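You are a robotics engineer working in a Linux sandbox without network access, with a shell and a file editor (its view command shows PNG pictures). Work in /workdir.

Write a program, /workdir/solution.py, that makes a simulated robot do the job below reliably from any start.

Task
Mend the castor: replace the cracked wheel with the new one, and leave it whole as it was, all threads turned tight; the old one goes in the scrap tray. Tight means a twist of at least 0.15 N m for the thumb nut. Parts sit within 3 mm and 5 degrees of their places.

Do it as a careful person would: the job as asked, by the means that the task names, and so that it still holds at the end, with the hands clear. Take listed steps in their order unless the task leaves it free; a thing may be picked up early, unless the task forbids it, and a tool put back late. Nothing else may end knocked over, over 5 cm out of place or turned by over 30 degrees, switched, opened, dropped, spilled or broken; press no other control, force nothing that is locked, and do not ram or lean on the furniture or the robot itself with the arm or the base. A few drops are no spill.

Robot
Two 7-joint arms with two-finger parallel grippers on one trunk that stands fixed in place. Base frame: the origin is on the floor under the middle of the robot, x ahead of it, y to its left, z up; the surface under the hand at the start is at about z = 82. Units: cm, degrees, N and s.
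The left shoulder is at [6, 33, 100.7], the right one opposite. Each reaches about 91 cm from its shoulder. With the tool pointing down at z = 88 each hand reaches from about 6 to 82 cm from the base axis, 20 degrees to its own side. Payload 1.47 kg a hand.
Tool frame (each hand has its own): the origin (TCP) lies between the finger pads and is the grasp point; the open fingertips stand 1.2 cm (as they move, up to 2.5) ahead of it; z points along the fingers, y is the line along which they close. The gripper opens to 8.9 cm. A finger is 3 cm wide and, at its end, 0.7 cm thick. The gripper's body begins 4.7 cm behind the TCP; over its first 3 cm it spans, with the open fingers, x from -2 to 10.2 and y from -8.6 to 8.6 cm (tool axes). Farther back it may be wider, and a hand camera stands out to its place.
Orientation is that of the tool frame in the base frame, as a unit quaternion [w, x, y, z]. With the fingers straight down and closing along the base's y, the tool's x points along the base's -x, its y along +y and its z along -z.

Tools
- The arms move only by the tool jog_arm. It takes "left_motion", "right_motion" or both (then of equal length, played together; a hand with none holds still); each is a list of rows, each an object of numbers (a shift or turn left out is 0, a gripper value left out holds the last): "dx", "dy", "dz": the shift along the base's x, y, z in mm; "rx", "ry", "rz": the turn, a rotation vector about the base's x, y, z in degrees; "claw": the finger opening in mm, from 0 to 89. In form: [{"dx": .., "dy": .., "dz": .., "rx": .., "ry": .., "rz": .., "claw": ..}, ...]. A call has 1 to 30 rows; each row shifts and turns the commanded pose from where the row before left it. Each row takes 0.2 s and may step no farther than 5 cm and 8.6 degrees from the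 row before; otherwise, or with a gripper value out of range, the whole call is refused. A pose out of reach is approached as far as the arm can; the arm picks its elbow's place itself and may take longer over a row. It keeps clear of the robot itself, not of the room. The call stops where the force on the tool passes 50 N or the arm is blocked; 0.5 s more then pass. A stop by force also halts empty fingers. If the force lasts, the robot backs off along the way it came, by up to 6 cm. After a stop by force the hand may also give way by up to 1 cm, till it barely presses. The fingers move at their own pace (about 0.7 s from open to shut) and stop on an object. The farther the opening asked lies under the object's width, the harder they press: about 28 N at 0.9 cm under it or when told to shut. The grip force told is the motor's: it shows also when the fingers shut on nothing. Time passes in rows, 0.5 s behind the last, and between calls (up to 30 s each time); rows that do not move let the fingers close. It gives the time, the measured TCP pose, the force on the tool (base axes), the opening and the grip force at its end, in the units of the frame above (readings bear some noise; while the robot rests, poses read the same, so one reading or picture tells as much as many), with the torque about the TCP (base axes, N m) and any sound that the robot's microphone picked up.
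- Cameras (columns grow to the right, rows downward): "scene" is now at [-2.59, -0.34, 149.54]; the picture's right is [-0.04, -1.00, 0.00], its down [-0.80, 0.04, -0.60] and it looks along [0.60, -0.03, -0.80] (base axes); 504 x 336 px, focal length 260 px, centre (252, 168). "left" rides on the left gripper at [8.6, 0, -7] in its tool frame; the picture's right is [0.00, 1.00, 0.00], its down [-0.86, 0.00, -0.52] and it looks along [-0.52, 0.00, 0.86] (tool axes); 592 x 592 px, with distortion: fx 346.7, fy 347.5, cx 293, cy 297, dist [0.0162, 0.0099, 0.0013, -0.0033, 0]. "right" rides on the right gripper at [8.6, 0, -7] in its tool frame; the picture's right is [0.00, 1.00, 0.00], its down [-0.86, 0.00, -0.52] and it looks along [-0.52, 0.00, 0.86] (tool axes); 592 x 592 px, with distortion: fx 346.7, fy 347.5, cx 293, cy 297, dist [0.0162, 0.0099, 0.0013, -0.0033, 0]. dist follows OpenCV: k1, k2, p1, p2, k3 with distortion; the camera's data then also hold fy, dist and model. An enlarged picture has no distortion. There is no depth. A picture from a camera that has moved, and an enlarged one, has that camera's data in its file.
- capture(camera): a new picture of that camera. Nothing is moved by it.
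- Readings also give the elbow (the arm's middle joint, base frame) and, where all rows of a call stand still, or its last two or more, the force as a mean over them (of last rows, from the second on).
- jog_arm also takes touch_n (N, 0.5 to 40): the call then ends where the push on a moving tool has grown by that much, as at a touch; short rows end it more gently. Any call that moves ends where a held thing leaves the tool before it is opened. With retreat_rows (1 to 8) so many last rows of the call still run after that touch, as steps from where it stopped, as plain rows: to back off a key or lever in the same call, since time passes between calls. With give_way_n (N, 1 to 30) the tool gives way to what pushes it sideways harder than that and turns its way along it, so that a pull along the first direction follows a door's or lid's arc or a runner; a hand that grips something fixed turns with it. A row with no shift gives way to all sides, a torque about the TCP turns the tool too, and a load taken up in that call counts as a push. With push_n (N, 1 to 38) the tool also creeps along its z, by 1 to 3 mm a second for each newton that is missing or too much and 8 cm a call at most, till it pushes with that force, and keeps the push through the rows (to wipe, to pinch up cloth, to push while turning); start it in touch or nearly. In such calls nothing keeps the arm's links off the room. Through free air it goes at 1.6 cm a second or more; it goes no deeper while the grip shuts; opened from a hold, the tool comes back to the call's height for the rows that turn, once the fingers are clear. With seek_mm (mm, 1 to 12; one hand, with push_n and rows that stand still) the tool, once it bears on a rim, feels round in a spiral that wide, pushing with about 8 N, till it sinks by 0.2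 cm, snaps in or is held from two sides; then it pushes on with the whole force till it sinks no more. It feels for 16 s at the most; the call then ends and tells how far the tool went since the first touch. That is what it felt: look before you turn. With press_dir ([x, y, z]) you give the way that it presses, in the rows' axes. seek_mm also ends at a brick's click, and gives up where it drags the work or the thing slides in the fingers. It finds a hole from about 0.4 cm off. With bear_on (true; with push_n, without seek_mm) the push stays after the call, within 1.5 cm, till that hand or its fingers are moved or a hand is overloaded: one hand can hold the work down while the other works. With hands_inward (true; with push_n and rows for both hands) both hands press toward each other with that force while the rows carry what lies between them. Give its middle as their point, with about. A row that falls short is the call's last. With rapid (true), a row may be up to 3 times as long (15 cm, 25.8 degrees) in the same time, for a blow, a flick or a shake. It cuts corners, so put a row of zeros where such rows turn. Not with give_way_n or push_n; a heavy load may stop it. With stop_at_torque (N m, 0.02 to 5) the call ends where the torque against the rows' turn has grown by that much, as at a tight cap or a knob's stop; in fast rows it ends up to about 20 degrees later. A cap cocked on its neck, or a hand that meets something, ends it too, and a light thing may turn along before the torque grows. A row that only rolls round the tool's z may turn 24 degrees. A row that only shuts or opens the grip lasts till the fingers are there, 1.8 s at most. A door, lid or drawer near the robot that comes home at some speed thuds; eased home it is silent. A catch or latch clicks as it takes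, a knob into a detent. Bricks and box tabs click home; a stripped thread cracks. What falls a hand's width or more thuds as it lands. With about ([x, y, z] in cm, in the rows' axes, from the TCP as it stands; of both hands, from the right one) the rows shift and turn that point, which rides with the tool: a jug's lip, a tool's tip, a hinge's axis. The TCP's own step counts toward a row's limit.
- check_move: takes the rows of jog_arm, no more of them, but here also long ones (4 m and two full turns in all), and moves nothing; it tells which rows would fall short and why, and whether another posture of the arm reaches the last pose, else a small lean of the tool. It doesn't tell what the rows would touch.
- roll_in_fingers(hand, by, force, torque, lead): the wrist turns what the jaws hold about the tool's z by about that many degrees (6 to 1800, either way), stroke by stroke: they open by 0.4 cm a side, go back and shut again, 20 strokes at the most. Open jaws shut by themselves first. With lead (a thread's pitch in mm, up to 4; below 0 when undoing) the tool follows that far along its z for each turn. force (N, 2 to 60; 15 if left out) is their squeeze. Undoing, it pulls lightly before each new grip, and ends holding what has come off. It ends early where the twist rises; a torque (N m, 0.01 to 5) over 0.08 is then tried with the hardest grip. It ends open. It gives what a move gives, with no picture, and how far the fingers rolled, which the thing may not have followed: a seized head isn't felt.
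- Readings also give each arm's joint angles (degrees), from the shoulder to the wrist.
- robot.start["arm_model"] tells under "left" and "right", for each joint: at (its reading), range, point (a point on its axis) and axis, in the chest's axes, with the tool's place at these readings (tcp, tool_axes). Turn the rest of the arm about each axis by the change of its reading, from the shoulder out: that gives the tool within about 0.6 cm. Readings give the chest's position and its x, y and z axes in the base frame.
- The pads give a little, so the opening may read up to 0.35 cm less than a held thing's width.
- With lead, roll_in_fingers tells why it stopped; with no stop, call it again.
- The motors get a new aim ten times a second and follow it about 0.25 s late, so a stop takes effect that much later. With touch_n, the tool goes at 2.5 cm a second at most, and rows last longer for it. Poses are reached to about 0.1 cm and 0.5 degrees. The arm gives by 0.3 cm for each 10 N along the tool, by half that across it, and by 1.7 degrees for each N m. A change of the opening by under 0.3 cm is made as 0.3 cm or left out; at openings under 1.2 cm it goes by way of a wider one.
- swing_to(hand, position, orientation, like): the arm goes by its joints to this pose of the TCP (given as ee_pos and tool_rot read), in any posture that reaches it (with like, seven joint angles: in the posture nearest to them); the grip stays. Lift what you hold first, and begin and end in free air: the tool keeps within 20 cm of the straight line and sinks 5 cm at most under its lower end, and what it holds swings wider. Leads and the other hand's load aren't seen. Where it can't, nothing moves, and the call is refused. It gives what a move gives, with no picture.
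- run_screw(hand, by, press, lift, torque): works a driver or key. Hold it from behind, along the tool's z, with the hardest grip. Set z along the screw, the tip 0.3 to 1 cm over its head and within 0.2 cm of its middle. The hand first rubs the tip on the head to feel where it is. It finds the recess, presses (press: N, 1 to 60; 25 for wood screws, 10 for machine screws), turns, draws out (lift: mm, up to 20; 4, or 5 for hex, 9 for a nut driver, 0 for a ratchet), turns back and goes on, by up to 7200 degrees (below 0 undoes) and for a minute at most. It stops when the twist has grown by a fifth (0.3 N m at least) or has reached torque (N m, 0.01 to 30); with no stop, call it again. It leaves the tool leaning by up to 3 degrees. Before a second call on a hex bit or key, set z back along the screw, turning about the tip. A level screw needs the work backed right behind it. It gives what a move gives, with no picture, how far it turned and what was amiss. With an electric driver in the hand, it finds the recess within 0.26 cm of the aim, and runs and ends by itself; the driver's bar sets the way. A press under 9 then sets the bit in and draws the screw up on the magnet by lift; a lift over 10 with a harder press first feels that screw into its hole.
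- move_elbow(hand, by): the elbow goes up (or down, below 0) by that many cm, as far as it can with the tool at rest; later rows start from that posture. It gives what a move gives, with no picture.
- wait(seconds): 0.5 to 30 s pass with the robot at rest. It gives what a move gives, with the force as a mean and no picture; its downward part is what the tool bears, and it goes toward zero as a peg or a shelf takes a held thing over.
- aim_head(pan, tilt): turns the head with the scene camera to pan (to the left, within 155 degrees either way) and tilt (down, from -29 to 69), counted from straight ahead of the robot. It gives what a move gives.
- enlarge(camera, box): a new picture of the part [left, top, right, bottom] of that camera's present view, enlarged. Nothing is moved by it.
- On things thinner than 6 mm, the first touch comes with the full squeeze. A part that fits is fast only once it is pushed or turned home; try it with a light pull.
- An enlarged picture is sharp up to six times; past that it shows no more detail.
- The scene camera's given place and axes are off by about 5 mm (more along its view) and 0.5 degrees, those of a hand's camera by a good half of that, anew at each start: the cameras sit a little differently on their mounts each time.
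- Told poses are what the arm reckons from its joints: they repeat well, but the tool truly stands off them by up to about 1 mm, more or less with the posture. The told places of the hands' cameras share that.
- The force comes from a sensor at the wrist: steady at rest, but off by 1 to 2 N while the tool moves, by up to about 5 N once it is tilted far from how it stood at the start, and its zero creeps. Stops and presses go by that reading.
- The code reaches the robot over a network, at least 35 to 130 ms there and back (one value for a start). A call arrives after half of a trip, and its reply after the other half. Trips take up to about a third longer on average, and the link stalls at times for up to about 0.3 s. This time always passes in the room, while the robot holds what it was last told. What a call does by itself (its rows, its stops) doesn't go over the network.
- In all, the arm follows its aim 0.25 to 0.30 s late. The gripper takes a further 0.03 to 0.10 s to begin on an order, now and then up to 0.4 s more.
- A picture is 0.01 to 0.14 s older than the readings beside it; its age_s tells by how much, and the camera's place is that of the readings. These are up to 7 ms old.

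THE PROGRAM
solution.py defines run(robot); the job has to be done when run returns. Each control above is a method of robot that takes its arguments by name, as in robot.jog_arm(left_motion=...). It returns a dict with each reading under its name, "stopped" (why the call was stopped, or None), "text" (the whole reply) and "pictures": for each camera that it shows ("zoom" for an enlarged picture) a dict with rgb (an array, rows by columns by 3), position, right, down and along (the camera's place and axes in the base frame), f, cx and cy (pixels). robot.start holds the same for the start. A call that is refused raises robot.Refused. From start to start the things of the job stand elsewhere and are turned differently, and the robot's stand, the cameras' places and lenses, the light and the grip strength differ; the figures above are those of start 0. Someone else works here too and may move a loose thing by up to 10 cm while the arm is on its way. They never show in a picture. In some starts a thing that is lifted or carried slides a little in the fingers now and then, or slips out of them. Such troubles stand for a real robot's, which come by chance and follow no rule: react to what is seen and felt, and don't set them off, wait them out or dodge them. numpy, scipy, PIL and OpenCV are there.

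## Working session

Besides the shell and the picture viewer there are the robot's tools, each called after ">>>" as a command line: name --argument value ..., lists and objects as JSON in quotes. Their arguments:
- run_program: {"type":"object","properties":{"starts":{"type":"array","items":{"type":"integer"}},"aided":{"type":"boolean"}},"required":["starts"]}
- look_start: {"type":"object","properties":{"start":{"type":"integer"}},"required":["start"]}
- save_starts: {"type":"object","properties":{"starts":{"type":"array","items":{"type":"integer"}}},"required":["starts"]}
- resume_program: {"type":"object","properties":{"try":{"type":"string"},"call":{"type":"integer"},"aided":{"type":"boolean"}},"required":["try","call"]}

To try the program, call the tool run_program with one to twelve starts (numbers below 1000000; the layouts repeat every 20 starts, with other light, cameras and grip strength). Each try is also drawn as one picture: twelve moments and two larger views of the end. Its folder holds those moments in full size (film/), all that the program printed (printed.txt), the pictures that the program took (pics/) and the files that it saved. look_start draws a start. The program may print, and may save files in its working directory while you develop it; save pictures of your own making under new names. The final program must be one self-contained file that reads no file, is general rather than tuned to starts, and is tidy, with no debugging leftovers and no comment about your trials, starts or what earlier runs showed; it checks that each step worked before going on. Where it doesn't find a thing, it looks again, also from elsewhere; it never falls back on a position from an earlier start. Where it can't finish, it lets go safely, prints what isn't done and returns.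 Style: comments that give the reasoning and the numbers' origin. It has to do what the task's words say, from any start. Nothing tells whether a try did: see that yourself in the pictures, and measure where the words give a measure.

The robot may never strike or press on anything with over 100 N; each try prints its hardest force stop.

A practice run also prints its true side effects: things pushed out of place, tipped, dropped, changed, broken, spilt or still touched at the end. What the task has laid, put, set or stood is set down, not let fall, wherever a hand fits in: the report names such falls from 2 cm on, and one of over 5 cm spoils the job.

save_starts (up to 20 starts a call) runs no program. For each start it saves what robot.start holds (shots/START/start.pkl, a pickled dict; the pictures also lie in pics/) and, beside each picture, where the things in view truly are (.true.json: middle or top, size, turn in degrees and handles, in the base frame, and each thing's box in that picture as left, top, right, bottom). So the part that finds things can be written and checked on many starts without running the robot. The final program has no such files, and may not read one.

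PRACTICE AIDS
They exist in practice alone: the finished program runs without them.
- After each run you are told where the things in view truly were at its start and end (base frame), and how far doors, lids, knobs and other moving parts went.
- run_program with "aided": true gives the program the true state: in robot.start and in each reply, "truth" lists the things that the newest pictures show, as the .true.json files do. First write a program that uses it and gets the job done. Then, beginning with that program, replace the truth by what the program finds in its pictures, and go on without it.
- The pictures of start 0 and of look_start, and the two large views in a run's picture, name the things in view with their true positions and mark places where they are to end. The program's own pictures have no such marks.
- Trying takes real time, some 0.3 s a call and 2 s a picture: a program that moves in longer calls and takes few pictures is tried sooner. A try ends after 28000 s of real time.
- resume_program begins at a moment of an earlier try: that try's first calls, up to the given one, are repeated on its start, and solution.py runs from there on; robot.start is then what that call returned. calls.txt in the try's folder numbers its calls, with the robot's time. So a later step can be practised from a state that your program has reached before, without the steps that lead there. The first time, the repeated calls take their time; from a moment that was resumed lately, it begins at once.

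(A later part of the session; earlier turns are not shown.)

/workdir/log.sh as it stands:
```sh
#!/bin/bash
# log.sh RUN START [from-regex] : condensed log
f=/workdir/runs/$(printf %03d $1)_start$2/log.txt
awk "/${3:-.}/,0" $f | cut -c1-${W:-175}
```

>>> run_program --starts '[7,8,9,10,11,12,13,14,15,16,17,19]' --aided true

```text
start 7: the program ran to its end; ended at 641 s after 189 calls; force stops 0; side effects: none; picture: runs/029_start7/film.png
truly, at the start (base frame, cm): wheel middle [51.6, -17.4, 83.1], turned -25.0 degrees; black cover plate middle [49.7, -3.0, 87.3], turned -90.0 degrees; thumb nut middle [48.0, -3.0, 88.5], turned -90.0 degrees; cracked wheel middle [48.0, -3.0, 85.8], turned -90.0 degrees; scrap top [48.0, 15.0, 82.4], turned -90.0 degrees; scrap tray middle [48.0, 15.0, 83.2], turned -90.0 degrees; castor housing middle [49.0, -3.0, 85.4], turned -90.0 degrees; pen pot middle [63.0, 1.0, 86.9], turned 90.0 degrees; sharpener crank middle [73.0, 22.6, 93.2], turned to 0.0 degrees (shut 0.0, open 360.0); sponge middle [63.0, -15.0, 83.6]
truly, at the end (base frame, cm): wheel middle [47.8, -3.2, 85.8], turned -23.0 degrees; black cover plate middle [49.5, -3.1, 87.3], turned -88.0 degrees; thumb nut middle [47.8, -3.2, 88.5], turned -100.0 degrees; cracked wheel middle [48.1, 15.0, 83.5], turned -89.0 degrees; scrap top [48.0, 15.0, 82.4], turned -90.0 degrees; scrap tray middle [48.0, 15.0, 83.2], turned -90.0 degrees
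truly, parts that move: sharpener crank turns from 0 (shut) to 360 (open) degrees: 0 at the start, 0 to 0 on the way, 0 at the end; silver binder clip arm turns from 0 (shut) to 30 (open) degrees: -0 at the start, -0 to -0 on the way, -0 at the end; black binder clip arm turns from 0 (shut) to 30 (open) degrees: -0 at the start, -0 to -0 on the way, -0 at the end
 DONE 7 
END robot time 641.2 calls 189 pics 42 cpu 33

start 8: the program ran to its end; ended at 704 s after 210 calls; force stops 0; side effects: none; picture: runs/029_start8/film.png
truly, at the start (base frame, cm): wheel middle [57.4, -18.8, 83.1], turned 165.0 degrees; black cover plate middle [54.7, 2.0, 87.3], turned -90.0 degrees; thumb nut middle [53.0, 2.0, 88.5], turned -90.0 degrees; cracked wheel middle [53.0, 2.0, 85.8], turned -90.0 degrees; scrap top [53.0, 20.0, 82.4], turned -90.0 degrees; scrap tray middle [53.0, 20.0, 83.2], turned -90.0 degrees; castor housing middle [54.0, 2.0, 85.4], turned -90.0 degrees; silver binder clip arm middle [68.9, -22.3, 83.4], turned to -0.0 degrees (shut 0.0, open 30.0); black binder clip arm middle [67.1, -29.7, 83.4], turned to -0.0 degrees (shut 0.0, open 30.0); sponge middle [68.0, -10.0, 83.6]; black binder clip middle [66.3, -30.0, 82.7], turned 110.0 degrees; silver binder clip middle [69.0, -23.1, 82.7], turned -170.0 degrees; pen pot middle [68.0, 6.0, 86.9], turned 90.0 degrees; sharpener crank middle [78.0, 27.6, 93.2], turned to 0.0 degrees (shut 0.0, open 360.0); masking tape middle [70.0, -40.0, 83.2], turned 90.0 degrees; white marking chalk middle [77.8, -20.1, 82.3], turned 115.0 degrees
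truly, at the end (base frame, cm): wheel middle [52.7, 1.8, 85.8], turned 169.0 degrees; black cover plate middle [54.6, 1.9, 87.3], turned -88.0 degrees; thumb nut middle [52.7, 1.9, 88.5], turned 81.0 degrees; cracked wheel middle [53.0, 20.0, 83.5], turned -89.0 degrees; scrap top [53.0, 20.0, 82.4], turned -90.0 degrees
truly, parts that move: silver binder clip arm turns from 0 (shut) to 30 (open) degrees: -0 at the start, -0 to -0 on the way, -0 at the end; black binder clip arm turns from 0 (shut) to 30 (open) degrees: -0 at the start, -0 to -0 on the way, -0 at the end; sharpener crank turns from 0 (shut) to 360 (open) degrees: 0 at the start, 0 to 0 on the way, 0 at the end
 DONE 7 
END robot time 704.0 calls 210 pics 49 cpu 35

start 9: the program ran to its end; ended at 638 s after 189 calls; force stops 0; side effects: none; picture: runs/029_start9/film.png
truly, at the start (base frame, cm): wheel middle [40.2, -31.2, 83.1], turned -85.0 degrees; black cover plate middle [44.8, -8.0, 87.3], turned -90.0 degrees; thumb nut middle [43.0, -8.0, 88.5], turned -90.0 degrees; cracked wheel middle [43.0, -8.0, 85.8], turned -90.0 degrees; scrap top [43.0, 10.0, 82.4], turned -90.0 degrees; scrap tray middle [43.0, 10.0, 83.2], turned -90.0 degrees; castor housing middle [44.0, -8.0, 85.4], turned -90.0 degrees; pen pot middle [58.0, -4.0, 86.9], turned 90.0 degrees; silver binder clip arm middle [58.9, -32.3, 83.4], turned to -0.0 degrees (shut 0.0, open 30.0); black binder clip arm middle [57.1, -39.7, 83.4], turned to -0.0 degrees (shut 0.0, open 30.0); sharpener crank middle [68.0, 17.6, 93.2], turned to 0.0 degrees (shut 0.0, open 360.0); sponge middle [58.0, -20.0, 83.6]; silver binder clip middle [59.0, -33.2, 82.7], turned -170.0 degrees; black binder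 clip middle [56.3, -40.0, 82.7], turned 110.0 degrees; masking tape middle [60.0, -50.0, 83.2], turned 90.0 degrees; white marking chalk middle [67.8, -30.1, 82.3], turned 115.0 degrees
truly, at the end (base frame, cm): wheel middle [42.9, -8.1, 85.8], turned -82.0 degrees; black cover plate middle [44.6, -8.1, 87.3], turned -89.0 degrees; thumb nut middle [42.8, -8.1, 88.5], turned 74.0 degrees; cracked wheel middle [43.1, 10.0, 83.5], turned -94.0 degrees; scrap top [43.0, 10.0, 82.4], turned -90.0 degrees; black binder clip arm middle [57.1, -39.7, 83.4], turned to -0.0 degrees (shut 0.0, open 30.0); black binder clip middle [56.3, -40.0, 82.7], turned 110.0 degrees; silver binder clip arm middle [58.9, -32.3, 83.4], turned to -0.0 degrees (shut 0.0, open 30.0)
truly, parts that move: silver binder clip arm turns from 0 (shut) to 30 (open) degrees: -0 at the start, -0 to -0 on the way, -0 at the end; black binder clip arm turns from 0 (shut) to 30 (open) degrees: -0 at the start, -0 to -0 on the way, -0 at the end; sharpener crank turns from 0 (shut) to 360 (open) degrees: 0 at the start, 0 to 0 on the way, 0 at the end
 DONE 7 
END robot time 638.3 calls 189 pics 42 cpu 32

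start 10: the program ran to its end; ended at 653 s after 215 calls; force stops 0; side effects: none; picture: runs/029_start10/film.png
truly, at the start (base frame, cm): wheel middle [41.3, -10.1, 83.1], turned -27.0 degrees; black cover plate middle [39.7, 2.0, 87.3], turned -90.0 degrees; thumb nut middle [38.0, 2.0, 88.5], turned -90.0 degrees; cracked wheel middle [38.0, 2.0, 85.8], turned -90.0 degrees; scrap top [38.0, 20.0, 82.4], turned -90.0 degrees; scrap tray middle [38.0, 20.0, 83.2], turned -90.0 degrees; castor housing middle [39.0, 2.0, 85.4], turned -90.0 degrees; pen pot middle [53.0, 6.0, 86.9], turned 90.0 degrees; sharpener crank middle [63.0, 27.6, 93.2], turned to 0.0 degrees (shut 0.0, open 360.0); sponge middle [53.0, -10.0, 83.6]; silver binder clip arm middle [53.9, -22.3, 83.4], turned to -0.0 degrees (shut 0.0, open 30.0); silver binder clip middle [54.0, -23.2, 82.7], turned -170.0 degrees; black binder clip arm middle [52.1, -29.8, 83.4], turned to -0.0 degrees (shut 0.0, open 30.0); black binder clip middle [51.3, -30.1, 82.7], turned 110.0 degrees; white marking chalk middle [62.8, -20.1, 82.3], turned 115.0 degrees
truly, at the end (base frame, cm): wheel middle [37.9, 2.1, 85.8], turned -31.0 degrees; black cover plate middle [39.6, 2.1, 87.3], turned -91.0 degrees; thumb nut middle [37.9, 2.1, 88.5], turned 90.0 degrees; cracked wheel middle [38.1, 19.9, 83.5], turned -90.0 degrees; scrap top [38.0, 20.0, 82.4], turned -90.0 degrees; scrap tray middle [38.0, 20.0, 83.2], turned -90.0 degrees; black binder clip arm middle [52.1, -29.8, 83.4], turned to -0.0 degrees (shut 0.0, open 30.0); masking tape middle [55.0, -40.0, 83.2], turned 90.0 degrees; black binder clip middle [51.3, -30.1, 82.7], turned 110.0 degrees; sharpener crank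 middle [63.0, 27.6, 93.2], turned to 0.0 degrees (shut 0.0, open 360.0); silver binder clip arm middle [53.9, -22.3, 83.4], turned to -0.0 degrees (shut 0.0, open 30.0); silver binder clip middle [54.0, -23.2, 82.7], turned -170.0 degrees
truly, parts that move: sharpener crank turns from 0 (shut) to 360 (open) degrees: 0 at the start, 0 to 0 on the way, 0 at the end; silver binder clip arm turns from 0 (shut) to 30 (open) degrees: -0 at the start, -0 to -0 on the way, -0 at the end; black binder clip arm turns from 0 (shut) to 30 (open) degrees: -0 at the start, -0 to -0 on the way, -0 at the end
 DONE 7 
END robot time 652.9 calls 215 pics 44 cpu 30

start 11: the program ran to its end; ended at 762 s after 230 calls; force stops 0; side effects: none; picture: runs/029_start11/film.png
truly, at the start (base frame, cm): wheel middle [46.4, -29.5, 83.1], turned 138.0 degrees; black cover plate middle [54.7, -3.0, 87.3], turned -90.0 degrees; thumb nut middle [53.0, -3.0, 88.5], turned -90.0 degrees; cracked wheel middle [53.0, -3.0, 85.8], turned -90.0 degrees; scrap top [53.0, 15.0, 82.4], turned -90.0 degrees; scrap tray middle [53.0, 15.0, 83.2], turned -90.0 degrees; castor housing middle [54.0, -3.0, 85.4], turned -90.0 degrees; pen pot middle [68.0, 1.0, 86.9], turned 90.0 degrees
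truly, at the end (base frame, cm): wheel middle [52.9, -3.0, 85.8], turned 138.0 degrees; black cover plate middle [54.7, -3.1, 87.3], turned -90.0 degrees; thumb nut middle [52.9, -3.1, 88.5], turned -26.0 degrees; cracked wheel middle [53.0, 15.1, 83.5], turned -63.0 degrees; scrap top [53.0, 15.0, 82.4], turned -90.0 degrees
truly, parts that move: silver binder clip arm turns from 0 (shut) to 30 (open) degrees: -0 at the start, -0 to -0 on the way, -0 at the end; black binder clip arm turns from 0 (shut) to 30 (open) degrees: -0 at the start, -0 to -0 on the way, -0 at the end; sharpener crank turns from 0 (shut) to 360 (open) degrees: 0 at the start, 0 to 0 on the way, 0 at the end
Trying again: the cracked wheel is not between the fingers. DONE 7 
END robot time 761.9 calls 230 pics 53 cpu 49

start 12: the program ran to its end; ended at 728 s after 218 calls; force stops 0; side effects: none; picture: runs/029_start12/film.png
truly, at the start (base frame, cm): wheel middle [37.9, -29.3, 83.1], turned 47.0 degrees; black cover plate middle [39.7, -8.0, 87.3], turned -90.0 degrees; thumb nut middle [38.0, -8.0, 88.5], turned -90.0 degrees; cracked wheel middle [38.0, -8.0, 85.8], turned -90.0 degrees; scrap top [38.0, 10.0, 82.4], turned -90.0 degrees; scrap tray middle [38.0, 10.0, 83.2], turned -90.0 degrees; pen pot middle [53.0, -4.0, 86.9], turned 90.0 degrees; castor housing middle [39.0, -8.0, 85.4], turned -90.0 degrees; sharpener crank middle [63.0, 17.6, 93.2], turned to 0.0 degrees (shut 0.0, open 360.0); sponge middle [53.0, -20.0, 83.6]; silver binder clip arm middle [53.9, -32.3, 83.4], turned to -0.0 degrees (shut 0.0, open 30.0); silver binder clip middle [54.0, -33.2, 82.7], turned -170.0 degrees; black binder clip arm middle [52.1, -39.8, 83.4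], turned to -0.0 degrees (shut 0.0, open 30.0); black binder clip middle [51.3, -40.1, 82.7], turned 110.0 degrees; white marking chalk middle [62.8, -30.1, 82.3], turned 115.0 degrees
truly, at the end (base frame, cm): wheel middle [37.9, -8.3, 85.8], turned 45.0 degrees; black cover plate middle [39.7, -8.3, 87.3], turned -89.0 degrees; thumb nut middle [37.9, -8.3, 88.5], turned 112.0 degrees; cracked wheel middle [38.1, 10.0, 83.5], turned 33.0 degrees; scrap top [38.0, 10.0, 82.4], turned -90.0 degrees; black binder clip arm middle [52.1, -39.8, 83.4], turned to -0.0 degrees (shut 0.0, open 30.0); black binder clip middle [51.3, -40.1, 82.7], turned 110.0 degrees; silver binder clip arm middle [53.9, -32.3, 83.4], turned to -0.0 degrees (shut 0.0, open 30.0); silver binder clip middle [54.0, -33.2, 82.7], turned -170.0 degrees; masking tape middle [55.0, -50.0, 83.2], turned 90.0 degrees; scrap tray middle [38.0, 10.0, 83.2], turned -90.0 degrees; sponge middle [53.0, -20.0, 83.6]
truly, parts that move: sharpener crank turns from 0 (shut) to 360 (open) degrees: 0 at the start, 0 to 0 on the way, 0 at the end; silver binder clip arm turns from 0 (shut) to 30 (open) degrees: -0 at the start, -0 to -0 on the way, -0 at the end; black binder clip arm turns from 0 (shut) to 30 (open) degrees: -0 at the start, -0 to -0 on the way, -0 at the end
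Trying again: the cracked wheel is not between the fingers. DONE 7 
END robot time 728.3 calls 218 pics 51 cpu 48

start 13: the program ran to its end; ended at 665 s after 213 calls; force stops 0; side effects: none; picture: runs/029_start13/film.png
truly, at the start (base frame, cm): wheel middle [39.0, -12.0, 83.1], turned -28.0 degrees; black cover plate middle [39.7, 2.0, 87.3], turned -90.0 degrees; thumb nut middle [38.0, 2.0, 88.5], turned -90.0 degrees; cracked wheel middle [38.0, 2.0, 85.8], turned -90.0 degrees; scrap top [38.0, 20.0, 82.4], turned -90.0 degrees; scrap tray middle [38.0, 20.0, 83.2], turned -90.0 degrees; castor housing middle [39.0, 2.0, 85.4], turned -90.0 degrees; pen pot middle [53.0, 6.0, 86.9], turned 90.0 degrees; sharpener crank middle [63.0, 27.6, 93.2], turned to 0.0 degrees (shut 0.0, open 360.0); sponge middle [53.0, -10.0, 83.6]; silver binder clip arm middle [53.9, -22.3, 83.4], turned to -0.0 degrees (shut 0.0, open 30.0); silver binder clip middle [54.0, -23.2, 82.7], turned -170.0 degrees; black binder clip arm middle [52.1, -29.8, 83.4], turned to -0.0 degrees (shut 0.0, open 30.0); black binder clip middle [51.3, -30.1, 82.7], turned 110.0 degrees; white marking chalk middle [62.8, -20.1, 82.3], turned 115.0 degrees
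truly, at the end (base frame, cm): wheel middle [37.9, 2.1, 85.8], turned -27.0 degrees; black cover plate middle [39.7, 2.0, 87.3], turned -91.0 degrees; thumb nut middle [37.9, 2.1, 88.5], turned 86.0 degrees; cracked wheel middle [38.1, 20.0, 83.5], turned -90.0 degrees; scrap top [38.0, 20.0, 82.4], turned -90.0 degrees; scrap tray middle [38.0, 20.0, 83.2], turned -90.0 degrees; black binder clip arm middle [52.1, -29.8, 83.4], turned to -0.0 degrees (shut 0.0, open 30.0); masking tape middle [55.0, -40.0, 83.2], turned 90.0 degrees; black binder clip middle [51.3, -30.1, 82.7], turned 110.0 degrees; sharpener crank middle [63.0, 27.6, 93.2], turned to 0.0 degrees (shut 0.0, open 360.0); silver binder clip arm middle [53.9, -22.3, 83.4], turned to -0.0 degrees (shut 0.0, open 30.0); silver binder clip middle [54.0, -23.2, 82.7], turned -170.0 degrees
truly, parts that move: sharpener crank turns from 0 (shut) to 360 (open) degrees: 0 at the start, 0 to 0 on the way, 0 at the end; silver binder clip arm turns from 0 (shut) to 30 (open) degrees: -0 at the start, -0 to -0 on the way, -0 at the end; black binder clip arm turns from 0 (shut) to 30 (open) degrees: -0 at the start, -0 to -0 on the way, -0 at the end
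 DONE 7 
END robot time 665.1 calls 213 pics 44 cpu 32

start 14: the program ran to its end; ended at 662 s after 213 calls; force stops 0; side effects: none; picture: runs/029_start14/film.png
truly, at the start (base frame, cm): wheel middle [38.7, -12.5, 83.1], turned 138.0 degrees; black cover plate middle [44.7, 2.0, 87.3], turned -90.0 degrees; thumb nut middle [43.0, 2.0, 88.5], turned -90.0 degrees; cracked wheel middle [43.0, 2.0, 85.8], turned -90.0 degrees; scrap top [43.0, 20.0, 82.4], turned -90.0 degrees; scrap tray middle [43.0, 20.0, 83.2], turned -90.0 degrees; castor housing middle [44.0, 2.0, 85.4], turned -90.0 degrees; pen pot middle [58.0, 6.0, 86.9], turned 90.0 degrees; sharpener crank middle [68.0, 27.6, 93.2], turned to 0.0 degrees (shut 0.0, open 360.0); sponge middle [58.0, -10.0, 83.6]; silver binder clip arm middle [58.9, -22.3, 83.4], turned to -0.0 degrees (shut 0.0, open 30.0); silver binder clip middle [59.0, -23.2, 82.7], turned -170.0 degrees; black binder clip arm middle [57.1, -29.7, 83.4], turned to -0.0 degrees (shut 0.0, open 30.0); black binder clip middle [56.3, -30.0, 82.7], turned 110.0 degrees; white marking chalk middle [67.8, -20.1, 82.3], turned 115.0 degrees
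truly, at the end (base frame, cm): wheel middle [42.9, 2.1, 85.8], turned 139.0 degrees; black cover plate middle [44.7, 2.1, 87.3], turned -90.0 degrees; thumb nut middle [42.9, 2.1, 88.5], turned 105.0 degrees; cracked wheel middle [43.0, 20.0, 83.5], turned -90.0 degrees; scrap top [43.0, 20.0, 82.4], turned -90.0 degrees; scrap tray middle [43.0, 20.0, 83.2], turned -90.0 degrees; black binder clip arm middle [57.1, -29.7, 83.4], turned to -0.0 degrees (shut 0.0, open 30.0); black binder clip middle [56.3, -30.0, 82.7], turned 110.0 degrees; masking tape middle [60.0, -40.0, 83.2], turned 90.0 degrees
truly, parts that move: sharpener crank turns from 0 (shut) to 360 (open) degrees: 0 at the start, 0 to 0 on the way, 0 at the end; silver binder clip arm turns from 0 (shut) to 30 (open) degrees: -0 at the start, -0 to -0 on the way, -0 at the end; black binder clip arm turns from 0 (shut) to 30 (open) degrees: -0 at the start, -0 to -0 on the way, -0 at the end
 DONE 7 
END robot time 661.8 calls 213 pics 44 cpu 33

start 15: the program ran to its end; ended at 637 s after 190 calls; force stops 0; side effects: none; picture: runs/029_start15/film.png
truly, at the start (base frame, cm): wheel middle [47.3, -16.2, 83.1], turned -55.0 degrees; black cover plate middle [49.7, -3.0, 87.3], turned -90.0 degrees; thumb nut middle [48.0, -3.0, 88.5], turned -90.0 degrees; cracked wheel middle [48.0, -3.0, 85.8], turned -90.0 degrees; scrap top [48.0, 15.0, 82.4], turned -90.0 degrees; scrap tray middle [48.0, 15.0, 83.2], turned -90.0 degrees; castor housing middle [49.0, -3.0, 85.4], turned -90.0 degrees; sharpener crank middle [73.0, 22.6, 93.2], turned to 0.0 degrees (shut 0.0, open 360.0); pen pot middle [63.0, 1.0, 86.9], turned 90.0 degrees; sponge middle [63.0, -15.0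, 83.6]; silver binder clip arm middle [63.9, -27.3, 83.4], turned to -0.0 degrees (shut 0.0, open 30.0); silver binder clip middle [64.0, -28.2, 82.7], turned -170.0 degrees; black binder clip arm middle [62.1, -34.8, 83.4], turned to -0.0 degrees (shut 0.0, open 30.0); black binder clip middle [61.3, -35.1, 82.7], turned 110.0 degrees
truly, at the end (base frame, cm): wheel middle [47.9, -3.1, 85.8], turned -54.0 degrees; black cover plate middle [49.6, -3.1, 87.3], turned -89.0 degrees; thumb nut middle [47.9, -3.2, 88.5], turned -105.0 degrees; cracked wheel middle [48.1, 15.0, 83.5], turned -88.0 degrees; scrap top [48.0, 15.0, 82.4], turned -90.0 degrees; scrap tray middle [48.0, 15.0, 83.2], turned -90.0 degrees
truly, parts that move: sharpener crank turns from 0 (shut) to 360 (open) degrees: 0 at the start, 0 to 0 on the way, 0 at the end; silver binder clip arm turns from 0 (shut) to 30 (open) degrees: -0 at the start, -0 to -0 on the way, -0 at the end; black binder clip arm turns from 0 (shut) to 30 (open) degrees: -0 at the start, -0 to -0 on the way, -0 at the end
 DONE 7 
END robot time 636.7 calls 190 pics 42 cpu 33

start 16: the program ran to its end; ended at 640 s after 213 calls; force stops 0; side effects: none; picture: runs/029_start16/film.png
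truly, at the start (base frame, cm): wheel middle [36.3, -6.3, 83.1], turned 145.0 degrees; black cover plate middle [39.7, 7.0, 87.3], turned -90.0 degrees; thumb nut middle [38.0, 7.0, 88.5], turned -90.0 degrees; cracked wheel middle [38.0, 7.0, 85.8], turned -90.0 degrees; scrap top [38.0, 25.0, 82.4], turned -90.0 degrees; scrap tray middle [38.0, 25.0, 83.2], turned -90.0 degrees; sharpener crank middle [63.0, 32.6, 93.2], turned to 0.0 degrees (shut 0.0, open 360.0); pen pot middle [53.0, 11.0, 86.9], turned 90.0 degrees; castor housing middle [39.0, 7.0, 85.4], turned -90.0 degrees; sponge middle [53.0, -5.0, 83.6]; silver binder clip arm middle [53.9, -17.3, 83.4], turned to -0.0 degrees (shut 0.0, open 30.0); silver binder clip middle [54.0, -18.2, 82.7], turned -170.0 degrees; black binder clip arm middle [52.1, -24.8, 83.4], turned to -0.0 degrees (shut 0.0, open 30.0); black binder clip middle [51.3, -25.1, 82.7], turned 110.0 degrees; white marking chalk middle [62.8, -15.1, 82.3], turned 115.0 degrees; masking tape middle [55.0, -35.0, 83.2], turned 90.0 degrees
truly, at the end (base frame, cm): wheel middle [38.0, 7.0, 85.8], turned 147.0 degrees; black cover plate middle [39.8, 7.0, 87.3], turned -90.0 degrees; thumb nut middle [38.0, 7.0, 88.5], turned 104.0 degrees; cracked wheel middle [38.0, 25.0, 83.5], turned -90.0 degrees; scrap top [38.0, 25.0, 82.4], turned -90.0 degrees; scrap tray middle [38.0, 25.0, 83.2], turned -90.0 degrees; masking tape middle [55.0, -35.0, 83.2], turned 90.0 degrees; black binder clip arm middle [52.1, -24.8, 83.4], turned to -0.0 degrees (shut 0.0, open 30.0); sharpener crank middle [63.0, 32.6, 93.2], turned to 0.0 degrees (shut 0.0, open 360.0); black binder clip middle [51.3, -25.1, 82.7], turned 110.0 degrees; black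 pattern weight middle [57.0, -52.0, 84.7], turned 90.0 degrees
truly, parts that move: sharpener crank turns from 0 (shut) to 360 (open) degrees: 0 at the start, 0 to 0 on the way, 0 at the end; silver binder clip arm turns from 0 (shut) to 30 (open) degrees: -0 at the start, -0 to -0 on the way, -0 at the end; black binder clip arm turns from 0 (shut) to 30 (open) degrees: -0 at the start, -0 to -0 on the way, -0 at the end
 DONE 7 
END robot time 639.7 calls 213 pics 44 cpu 30

start 17: the program ran to its end; ended at 825 s after 282 calls; force stops 0; side effects: wh nut on the floor; picture: runs/029_start17/film.png
truly, at the start (base frame, cm): wheel middle [48.2, -9.9, 83.1], turned -44.0 degrees; black cover plate middle [49.7, 2.0, 87.3], turned -90.0 degrees; thumb nut middle [48.0, 2.0, 88.5], turned -90.0 degrees; cracked wheel middle [48.0, 2.0, 85.8], turned -90.0 degrees; scrap top [48.0, 20.0, 82.4], turned -90.0 degrees; castor housing middle [49.0, 2.0, 85.4], turned -90.0 degrees; silver binder clip arm middle [63.9, -22.3, 83.4], turned to -0.0 degrees (shut 0.0, open 30.0); sponge middle [63.0, -10.0, 83.6]; black binder clip arm middle [62.1, -29.8, 83.4], turned to -0.0 degrees (shut 0.0, open 30.0); silver binder clip middle [64.0, -23.2, 82.7], turned -170.0 degrees; black binder clip middle [61.3, -30.1, 82.7], turned 110.0 degrees; scrap tray middle [48.0, 20.0, 83.2], turned -90.0 degrees; pen pot middle [63.0, 6.0, 86.9], turned 90.0 degrees; white marking chalk middle [72.8, -20.1, 82.3], turned 115.0 degrees; masking tape middle [65.0, -40.0, 83.2], turned 90.0 degrees; sharpener crank middle [73.0, 27.6, 93.2], turned to 0.0 degrees (shut 0.0, open 360.0)
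truly, at the end (base frame, cm): wheel middle [47.9, 2.0, 85.8], turned -45.0 degrees; black cover plate middle [49.7, 2.0, 87.3], turned -90.0 degrees; thumb nut middle [38.2, -45.5, 1.3], turned 113.0 degrees; cracked wheel middle [48.1, 20.0, 83.5], turned -90.0 degrees; scrap top [48.0, 20.0, 82.4], turned -90.0 degrees; scrap tray middle [48.0, 20.0, 83.2], turned -90.0 degrees
truly, parts that move: silver binder clip arm turns from 0 (shut) to 30 (open) degrees: -0 at the start, -0 to -0 on the way, -0 at the end; black binder clip arm turns from 0 (shut) to 30 (open) degrees: -0 at the start, -0 to -0 on the way, -0 at the end; sharpener crank turns from 0 (shut) to 360 (open) degrees: 0 at the start, 0 to 0 on the way, 0 at the end
Trying again: the thumb nut is not between the fingers. | Trying again: the thumb nut has moved. | Trying again: the right hand fell short (stopped in row 11 (right hand | Stopped: the thumb nut is out of reach. Not done: screw the thumb nut  DONE 5 
END robot time 824.5 calls 282 pics 84 cpu 204

start 19: the program ran to its end; ended at 641 s after 201 calls; force stops 0; side effects: none; picture: runs/029_start19/film.png
truly, at the start (base frame, cm): wheel middle [34.4, -21.4, 83.1], turned -89.0 degrees; black cover plate middle [39.8, -8.0, 87.3], turned -90.0 degrees; thumb nut middle [38.0, -8.0, 88.5], turned -90.0 degrees; cracked wheel middle [38.0, -8.0, 85.8], turned -90.0 degrees; scrap top [38.0, 10.0, 82.4], turned -90.0 degrees; scrap tray middle [38.0, 10.0, 83.2], turned -90.0 degrees; sharpener crank middle [63.0, 17.6, 93.2], turned to 0.0 degrees (shut 0.0, open 360.0); pen pot middle [53.0, -4.0, 86.9], turned 90.0 degrees; castor housing middle [39.0, -8.0, 85.4], turned -90.0 degrees; sponge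 middle [53.0, -20.0, 83.6]; silver binder clip arm middle [53.9, -32.3, 83.4], turned to -0.0 degrees (shut 0.0, open 30.0); silver binder clip middle [54.0, -33.2, 82.7], turned -170.0 degrees; black binder clip arm middle [52.1, -39.7, 83.4], turned to -0.0 degrees (shut 0.0, open 30.0); black binder clip middle [51.3, -40.0, 82.7], turned 110.0 degrees
truly, at the end (base frame, cm): wheel middle [38.0, -7.9, 85.8], turned -86.0 degrees; black cover plate middle [39.7, -7.9, 87.3], turned -90.0 degrees; thumb nut middle [38.0, -8.0, 88.5], turned -68.0 degrees; cracked wheel middle [38.0, 10.1, 83.5], turned -89.0 degrees; scrap top [38.0, 10.0, 82.4], turned -90.0 degrees; black binder clip arm middle [52.1, -39.7, 83.4], turned to -0.0 degrees (shut 0.0, open 30.0); black binder clip middle [51.3, -40.0, 82.7], turned 110.0 degrees; silver binder clip arm middle [53.9, -32.3, 83.4], turned to -0.0 degrees (shut 0.0, open 30.0); silver binder clip middle [54.0, -33.2, 82.7], turned -170.0 degrees; masking tape middle [55.0, -50.0, 83.2], turned 90.0 degrees; scrap tray middle [38.0, 10.0, 83.2], turned -90.0 degrees; sponge middle [53.0, -20.0, 83.6]
truly, parts that move: sharpener crank turns from 0 (shut) to 360 (open) degrees: 0 at the start, 0 to 0 on the way, 0 at the end; silver binder clip arm turns from 0 (shut) to 30 (open) degrees: -0 at the start, -0 to -0 on the way, -0 at the end; black binder clip arm turns from 0 (shut) to 30 (open) degrees: -0 at the start, -0 to -0 on the way, -0 at the end
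Trying again: the cover plate has moved. DONE 7 
END robot time 640.6 calls 201 pics 46 cpu 30
```

```bash
cd /workdir && cp -r src src_v2 && W=200 ./log.sh 29 17 "Done: put the cover"
```

```text
Done: put the cover plate back.
> locate ['thumb nut']
  #159 t472 jog_ l n4  [38.0, 2.05, 96.99] h0.0 t0.2 j7 -138.5 w8.88 g0.0 F[0.0, 0.1, 0.4]  
  find thumb nut [level] v[160] n81: [38.03, 1.96, 0.75] h-18.9 t0.0 s0.94 0.1s ERR [0.03, -0.04, 0.05] dyaw 0.0 truetilt 0
> pick ['thumb nut']
> approach ['thumb nut']
  #162 t474 jog_ l n1  [38.04, 2.05, 96.99] h0.0 t0.1 j7 -138.5 w4.51 g0.0 F[-0.2, 0.2, 0.2]  
  #163 t475 jog_ l n1  [37.98, 1.94, 96.87] h1.0 t0.1 j7 -137.4 w4.51 g0.1 F[-0.1, 0.5, 0.4]  
  #164 t479 jog_ l n17 {'touch_n': 6} [37.98, 1.93, 88.72] h1.4 t0.1 j7 -133.6 w4.51 g0.0 F[0.0, 0.4, 0.4]  
  find thumb nut [level] v[165] n81: [38.05, 1.98, 0.75] h-16.2 t0.0 s0.97 0.1s ERR [0.05, -0.02, 0.05] dyaw 0.0 truetilt 0
  #166 t483 jog_ l n17 {'touch_n': 4} [38.08, 1.95, 84.79] h3.6 t0.4 j7 -127.9 w4.51 g0.1 F[0.2, 0.4, 0.4]  
  GRIP 0.01 [38.03, 1.96, 2.74] h1.1 t0.0 4.5 True
> grip ['thumb nut']
  #167 t485 jog_ l n1  [38.07, 1.96, 84.79] h3.6 t0.4 j7 -127.9 w2.79 g27.7 F[-0.3, 0.8, 0.5]  
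  held [-0.05  0.   -2.07]
> slide_on ['thumb nut']
> carry []
  #168 t488 jog_ l n12  [47.89, 1.98, 92.82] h0.2 t0.4 j7 -137.7 w1.45 g0.0 F[-0.2, 0.4, 0.4] stopped in row 12 (left hand): the held thing left the tool; the commanded pose is now the measured one 
Trying again: the thumb nut is not between the fingers.
> let_go []
  #169 t489 jog_ l n3  [47.87, 1.96, 96.96] h0.2 t0.4 j7 -138.8 w1.45 g0.1 F[-0.2, 0.6, 0.3]  
> locate ['thumb nut']
  #170 t490 jog_ l n1  [48.04, 1.96, 96.98] h-0.3 t0.2 j7 -139.7 w1.45 g0.1 F[0.0, 0.4, 0.2]  
  #171 t491 jog_ l n1  [48.03, 1.96, 96.97] h-0.3 t0.2 j7 -139.7 w8.88 g0.0 F[0.0, 0.3, 0.2]  
  find castor [level] v[172] n25: [48.0, 1.98, 0.0] h-0.1 t0.0 s0.90 0.2s ERR [0.1, -0.02, 0.0] dyaw -0.1 truetilt 0
> look_round ['thumb nut']
  #173 t492 jog_ l n2  [47.87, 2.03, 101.98] h0.2 t0.3 j7 -139.9 w8.88 g0.1 F[-0.4, 0.3, -0.1]  
  #175 t496 jog_ l n16  [47.89, 2.02, 101.95] h120.2 t0.3 j7 -21.0 w8.88 g0.0 F[0.0, 0.6, 0.5]  
  #177 t500 jog_ l n16  [47.88, 2.07, 101.97] h-119.9 t0.1 j7 97.9 w8.88 g0.0 F[0.0, 0.4, 0.4]  
  find thumb nut [free] v[174, 176, 178] n46947: [59.98, 7.27, 1.14] h-3.0 t87.0 s0.55 14.2s ERR [21.78, 52.77, 81.84] dyaw 0.0 truetilt 90
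  FACE [59.97, 7.26, 1.12] h-7.3 t86.6 0.557 other [60.14, 7.17, 1.13] h144.4 t94.4 0.537 true 90
> look_round ['thumb nut']
  #179 t516 jog_ l n7  [62.36, 11.53, 96.95] h-120.1 t0.3 j7 82.6 w8.88 g0.0 F[-0.1, 0.3, 0.4]  
  #181 t520 jog_ l n16  [62.57, 2.91, 97.0] h119.9 t0.1 j7 -24.1 w8.88 g0.1 F[0.2, 0.5, 0.4]  
  #183 t524 jog_ l n16  [55.0, 7.2, 96.96] h-0.0 t0.3 j7 -139.0 w8.88 g0.1 F[-0.3, 0.5, 0.3]  
  find thumb nut [free] v[180, 182, 184] n2685: [61.33, 8.07, 1.48] h-7.7 t53.1 s0.63 1.9s ERR [23.13, 53.57, 82.18] dyaw 0.0 truetilt 90
  FACE [61.32, 8.07, 1.48] h-9.0 t53.3 0.425 other [61.22, 8.18, 1.57] h88.1 t126.4 0.38 true 90
> pick ['thumb nut']
> approach ['thumb nut']
  #186 t528 jog_ l n1  [55.02, 7.21, 96.96] h0.2 t0.3 j7 -138.8 w4.47 g0.1 F[0.0, 0.7, 0.6]  
  #187 t532 jog_ l n18  [58.8, 12.32, 96.95] h129.8 t20.4 j7 -39.0 w4.47 g0.1 F[0.1, -0.1, 0.1]  
  #188 t536 jog_ l n17 {'touch_n': 6} [60.16, 9.77, 89.17] h129.9 t20.3 j7 -33.9 w4.47 g0.1 F[0.1, 0.1, 0.1]  
  find thumb nut [level] v[189] n81: None s0.00 0.1s TRUE [38.2, -45.5, -80.7] tilt 90
  find thumb nut [level] v[190] n3480: [57.25, 11.37, 1.48] h-4.8 t53.3 s0.52 0.2s ERR [19.05, 56.87, 82.18] dyaw 0.0 truetilt 90
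  find thumb nut [level] v[191] n80: None s0.00 0.1s TRUE [38.2, -45.5, -80.7] tilt 90
  find thumb nut [level] v[192] n3048: [57.22, 11.3, 1.48] h-4.3 t53.3 s0.52 0.2s ERR [19.02, 56.8, 82.18] dyaw 0.0 truetilt 90
  find thumb nut [level] v[193] n81: None s0.00 0.1s TRUE [38.2, -45.5, -80.7] tilt 90
Trying again: the thumb nut has moved.
> let_go []
  #194 t540 jog_ l n6  [58.63, 12.21, 96.94] h130.0 t20.4 j7 -38.9 w4.47 g0.1 F[-0.1, 0.0, 0.2]  
> locate ['thumb nut']
  #195 t544 jog_ l n18  [48.06, 1.93, 96.98] h-0.2 t0.5 j7 -133.3 w4.47 g0.1 F[0.3, 0.5, 0.4]  
  #196 t545 jog_ l n1  [48.05, 1.93, 96.98] h-0.2 t0.5 j7 -133.3 w8.88 g0.0 F[0.2, 0.6, 0.6]  
  find castor [level] v[197] n25: [48.02, 1.99, 0.0] h-0.2 t0.0 s0.89 0.2s ERR [0.12, -0.01, 0.0] dyaw -0.2 truetilt 0
> look_round ['thumb nut']
  #198 t547 jog_ l n5  [57.19, 11.28, 101.9] h0.3 t0.3 j7 -145.6 w8.88 g0.0 F[0.1, 0.5, 0.6]  
  #200 t551 jog_ l n16  [57.18, 11.27, 102.01] h120.0 t0.2 j7 -31.0 w8.88 g0.0 F[-0.5, 0.5, 0.8]  
  #202 t555 jog_ l n17  [57.19, 11.25, 101.95] h-119.9 t0.3 j7 86.7 w8.88 g0.0 F[0.0, 0.5, 0.3]  
  find thumb nut [free] v[199, 201, 203] n66178: [53.11, -1.34, 1.29] h10.4 t70.1 s0.53 22.9s ERR [14.91, 44.16, 81.99] dyaw 0.0 truetilt 90
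  FACE [53.12, -1.32, 1.32] h10.0 t70.9 0.525 other [52.91, -1.31, 1.39] h163.7 t109.3 0.378 true 90
> look_round ['thumb nut']
  #204 t579 jog_ l n4  [55.61, 3.01, 96.99] h-120.1 t0.3 j7 96.6 w8.88 g0.1 F[0.1, 0.5, 0.0]  
  #206 t583 jog_ l n16  [55.66, -5.64, 97.03] h119.7 t0.1 j7 -9.8 w8.88 g0.1 F[0.4, 0.7, 1.1]  
  #208 t587 jog_ l n16  [48.09, -1.32, 96.9] h0.2 t0.5 j7 -119.9 w8.88 g0.1 F[0.1, 0.3, 0.4]  
  find thumb nut [free] v[205, 207, 209] n2785: None s0.00 2.2s TRUE [38.2, -45.5, -80.7] tilt 90
> look_round ['thumb nut']
  #210 t591 jog_ l n6  [59.93, 9.81, 101.97] h0.1 t0.7 j7 -137.8 w8.88 g0.0 F[0.2, -0.1, 0.6]  
  #212 t595 jog_ l n16  [59.99, 10.09, 102.0] h119.9 t0.2 j7 -25.9 w8.88 g0.0 F[0.6, 0.4, 0.4]  
  #214 t599 jog_ l n17  [59.76, 9.84, 101.97] h-120.3 t0.3 j7 88.8 w8.88 g0.1 F[0.1, 0.7, 0.5]  
  find thumb nut [free] v[211, 213, 215] n57684: None s0.00 19.2s TRUE [38.2, -45.5, -80.7] tilt 90
> look_round ['thumb nut']
  #216 t624 jog_ l n30  [41.1, 9.91, 102.04] h14.9 t0.3 j7 -138.5 w8.88 g0.1 F[0.2, 0.8, 0.9]  
  #217 t625 jog_ l n2  [39.94, 9.86, 101.98] h-0.0 t0.2 j7 -153.3 w8.88 g0.1 F[0.9, 0.3, 0.8]  
  #219 t629 jog_ l n17  [39.95, 9.87, 101.96] h120.5 t0.0 j7 -39.3 w8.88 g0.0 F[0.0, 0.7, 0.9]  
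  #221 t633 jog_ l n16  [39.92, 9.85, 101.98] h-120.2 t0.1 j7 63.6 w8.88 g0.0 F[0.2, 0.6, 0.8]  
  find thumb nut [free] v[218, 220, 222] n74705: [44.34, 2.94, 7.35] h-9.5 t88.2 s0.53 24.8s ERR [6.14, 48.44, 88.05] dyaw 0.0 truetilt 90
  FACE [44.34, 2.94, 7.35] h-6.5 t88.0 0.496 other [44.14, 2.93, 7.35] h-173.1 t91.9 0.423 true 90
> look_round ['thumb nut']
  #223 t658 jog_ l n3  [46.89, 7.35, 97.0] h-120.4 t0.3 j7 64.9 w8.88 g0.0 F[0.4, 0.7, 0.7]  
  #225 t662 jog_ l n16  [46.81, -1.47, 97.0] h120.3 t0.3 j7 -34.3 w8.88 g0.1 F[0.6, 0.7, 0.9]  
  #227 t666 jog_ l n17  [39.36, 2.93, 97.06] h-0.1 t0.4 j7 -133.3 w8.88 g0.0 F[0.3, 0.0, 0.5]  
  find thumb nut [free] v[224, 226, 228] n2325: None s0.00 1.5s TRUE [38.2, -45.5, -80.7] tilt 90
> look_round ['thumb nut']
  #229 t672 jog_ l n12  [59.95, 29.93, 101.93] h0.3 t0.3 j7 -150.8 w8.88 g0.1 F[0.1, 0.5, 0.7]  
  #231 t676 jog_ l n16  [59.94, 29.97, 101.96] h120.3 t0.4 j7 -42.8 w8.88 g0.0 F[0.7, 0.4, 0.9]  
  #233 t680 jog_ l n16  [59.92, 29.97, 101.89] h-120.3 t0.1 j7 70.4 w8.88 g0.0 F[-0.1, 0.3, 1.1]  
  find thumb nut [free] v[230, 232, 234] n107202: [48.12, 19.48, 2.37] h55.9 t22.1 s0.52 59.3s ERR [9.92, 64.98, 83.07] dyaw 0.0 truetilt 90
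  FACE [48.16, 19.52, 2.42] h48.3 t21.1 0.531 other [48.13, 19.58, 2.6] h18.6 t158.9 0.533 true 90
> look_round ['thumb nut']
  #235 t711 jog_ l n5  [50.6, 23.85, 97.03] h-120.0 t0.5 j7 69.7 w8.88 g0.1 F[0.4, 0.4, 1.2]  
  #237 t716 jog_ l n17  [50.63, 15.12, 97.07] h119.7 t0.3 j7 -36.4 w8.88 g0.1 F[0.1, 0.7, 0.8]  
  #239 t720 jog_ l n16  [43.07, 19.47, 96.83] h-0.1 t0.3 j7 -169.9 w8.88 g0.1 F[0.3, 0.6, 0.7]  
  find thumb nut [free] v[236, 238, 240] n2319: None s0.00 1.6s TRUE [38.2, -45.5, -80.7] tilt 90
> look_round ['thumb nut']
  #241 t724 jog_ l n11  [26.05, 41.09, 112.01] h0.5 t0.0 j7 -175.2 w8.88 g0.1 F[0.1, 0.4, 1.4]  
  #242 t725 jog_ r n1  [25.97, -40.96, 112.01] h0.0 t0.0 j7 -153.0 w2.75 g0.0 F[-0.4, 0.1, 0.0]  
  #243 t729 jog_ r n16  [38.62, 2.0, 96.97] h0.0 t0.2 j7 -133.7 w2.75 g0.0 F[-0.2, 0.2, 0.0]  
  #244 t734 jog_ r n20 {'touch_n': 6} [38.6, 1.98, 86.97] h-0.0 t0.4 j7 -136.8 w2.75 g0.0 F[-0.2, 0.3, 0.0]  
  #245 t740 jog_ r n30 {'touch_n': 3} [38.6, 1.98, 84.5] h-0.0 t0.4 j7 -139.0 w2.75 g0.5 F[-0.5, 0.1, 0.4] stopped in row 28 (right hand): the force on the tool changed by as much as was asked; the co
  #246 t742 jog_ r n9  [38.57, 1.91, 97.09] h-0.0 t0.5 j7 -133.6 w2.75 g0.0 F[-0.3, 0.2, -0.3]  
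  #247 t744 jog_ r n5  [48.01, 1.98, 104.89] h0.0 t0.1 j7 -145.9 w2.75 g0.0 F[-0.4, 0.0, -0.3]  
  #248 t746 jog_ r n1  [48.01, 1.96, 104.91] h0.0 t0.3 j7 -145.9 w8.88 g0.2 F[-0.5, 0.1, -0.1]  
  find castor [None] v[249] n793: [48.09, 1.86, -0.32] h0.0 t0.0 s0.85 1.6s ERR [0.19, -0.14, -0.32] dyaw 0.0 truetilt 0
  #250 t750 jog_ r n13  [48.21, 1.85, 96.96] h-89.8 t0.4 j7 -59.8 w8.88 g0.1 F[-0.4, 0.1, -0.1]  
  find castor [None] v[251] n121: [47.89, 1.88, -0.22] h-0.0 t0.0 s0.83 0.8s ERR [-0.01, -0.12, -0.22] dyaw -0.0 truetilt 0
  #252 t755 jog_ r n13  [47.98, 1.82, 104.98] h179.8 t0.4 j7 28.0 w8.88 g0.0 F[-0.6, 0.1, -0.1]  
  find castor [None] v[253] n121: [47.89, 2.03, -0.28] h-0.0 t0.0 s0.82 0.6s ERR [-0.01, 0.03, -0.28] dyaw -0.0 truetilt 0
  #254 t757 jog_ r n3  [47.85, 2.04, 97.03] h180.0 t0.0 j7 26.1 w8.88 g0.0 F[-0.3, 0.0, 0.0]  
  find castor [None] v[255] n121: [47.9, 2.04, -0.28] h-0.1 t0.0 s0.78 0.6s ERR [-0.0, 0.04, -0.28] dyaw -0.1 truetilt 0
  #256 t763 jog_ r n24  [47.81, 2.09, 97.01] h0.2 t0.3 j7 -145.6 w8.88 g0.1 F[-0.4, 0.0, -0.3]  
  find castor [None] v[257] n121: [48.05, 1.89, -0.28] h0.0 t0.0 s0.90 0.3s ERR [0.15, -0.11, -0.28] dyaw 0.0 truetilt 0
  CAL right bench 81.969 [ 0.06  0.1  -0.27] [0.07 0.04 0.09] [47.98, 1.96, 0.0] h-0.1 t0.0 ([48.9, 2.0, 85.4], -90.0)
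  #258 t765 jog_ r n6  [59.91, -10.15, 102.0] h0.0 t0.3 j7 -165.1 w8.88 g0.0 F[-0.4, 0.0, -0.1]  
  #260 t769 jog_ r n17  [59.84, -10.08, 101.98] h-120.1 t0.1 j7 -51.3 w8.88 g0.0 F[-0.5, -0.1, -0.4]  
  #262 t773 jog_ r n16  [59.89, -10.09, 102.03] h119.8 t0.3 j7 60.2 w8.88 g0.0 F[-0.3, 0.1, 0.0]  
  find thumb nut [free] v[259, 261, 263] n37941: [63.57, 1.96, 1.81] h-11.0 t82.1 s0.59 15.4s ERR [25.37, 47.46, 82.51] dyaw 0.0 truetilt 90
  FACE [63.56, 1.96, 1.8] h-10.8 t81.8 0.587 other [63.56, 2.14, 1.87] h7.7 t98.7 0.547 true 90
> look_round ['thumb nut']
  #264 t790 jog_ r n4  [66.04, -2.42, 96.83] h120.2 t0.2 j7 71.1 w8.88 g0.1 F[-0.4, 0.0, -0.3]  
  #266 t793 jog_ r n16  [65.88, 1.61, 97.02] h176.4 t0.5 j7 27.0 w8.88 g0.1 F[-0.7, 0.1, -0.1]  
  #268 t798 jog_ r n25  [58.64, 1.85, 96.95] h-0.0 t0.2 j7 -148.4 w8.88 g0.1 F[-0.3, 0.3, 0.1]  
  find thumb nut [free] v[265, 267, 269] n2733: [64.5, 2.66, 1.78] h-0.1 t71.7 s0.61 2.9s ERR [26.3, 48.16, 82.48] dyaw 0.0 truetilt 90
  FACE [64.49, 2.65, 1.79] h-3.8 t71.3 0.394 other [64.57, 2.5, 1.79] h52.9 t109.3 0.383 true 90
> pick ['thumb nut']
> approach ['thumb nut']
  #271 t803 jog_ r n1  [58.64, 1.87, 96.93] h-0.2 t0.2 j7 -148.3 w4.47 g0.1 F[-0.2, 0.3, -0.1]  
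  #272 t805 jog_ r n8  [60.99, 0.34, 96.89] h-56.3 t17.6 j7 -98.8 w4.47 g0.0 F[-0.2, -0.2, -0.2]  
  #273 t808 jog_ r n16 {'touch_n': 6} [62.23, 0.96, 93.25] h-56.0 t17.9 j7 -99.7 w4.47 g0.1 F[-0.4, -0.1, 0.9] stopped in row 11 (right hand): the force on the tool changed by as much as was asked; th
Trying again: the right hand fell short (stopped in row 11 (right hand): the force on the tool changed by as much as was asked; the commanded pose now lies on the row's line, as far along as the tool 
> let_go []
  #274 t809 jog_ r n3  [61.05, 0.32, 96.86] h-56.0 t17.5 j7 -98.3 w4.47 g0.0 F[-0.4, 0.1, -0.3]  
> locate ['thumb nut']
  #275 t814 jog_ r n19  [26.16, -40.92, 112.12] h0.1 t0.2 j7 -161.0 w4.47 g0.0 F[-0.3, 0.1, -0.1]  
  #276 t818 jog_ l n19  [64.47, 2.73, 96.95] h-0.0 t0.2 j7 -158.8 w8.88 g0.1 F[0.2, 0.5, 0.9]  
  find thumb nut [level] v[277] n81: None s0.00 0.1s TRUE [38.2, -45.5, -80.7] tilt 90
  find thumb nut [level] v[278] n2462: [65.62, 3.42, 1.79] h14.5 t71.3 s0.51 0.3s ERR [27.42, 48.92, 82.49] dyaw 0.0 truetilt 90
  find thumb nut [level] v[279] n81: [65.78, 3.4, 1.79] h7.0 t71.3 s0.55 0.2s ERR [27.58, 48.9, 82.49] dyaw 0.0 truetilt 90
> pick ['thumb nut']
> approach ['thumb nut']
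  check left hand would fall short: row 14, 15, 16, 17, 18, 19, 20, 21, 22 (row 14: the arm is stretched; short by 1.0 cm and 15.0 degrees
  check left hand would fall short: row 13, 14, 15, 16, 17, 18, 19, 20, 21, 22 (row 13: the arm is stretched; short by 0.7 cm and 16.0 deg
Stopped: the thumb nut is out of reach. Not done: screw the thumb nut on tight; see that the cracked wheel is still in the tray.
> let_go []
  #282 t824 jog_ l n19  [26.04, 40.86, 112.0] h-0.1 t0.1 j7 -159.0 w8.88 g0.0 F[-0.2, 0.5, 0.8]  
```

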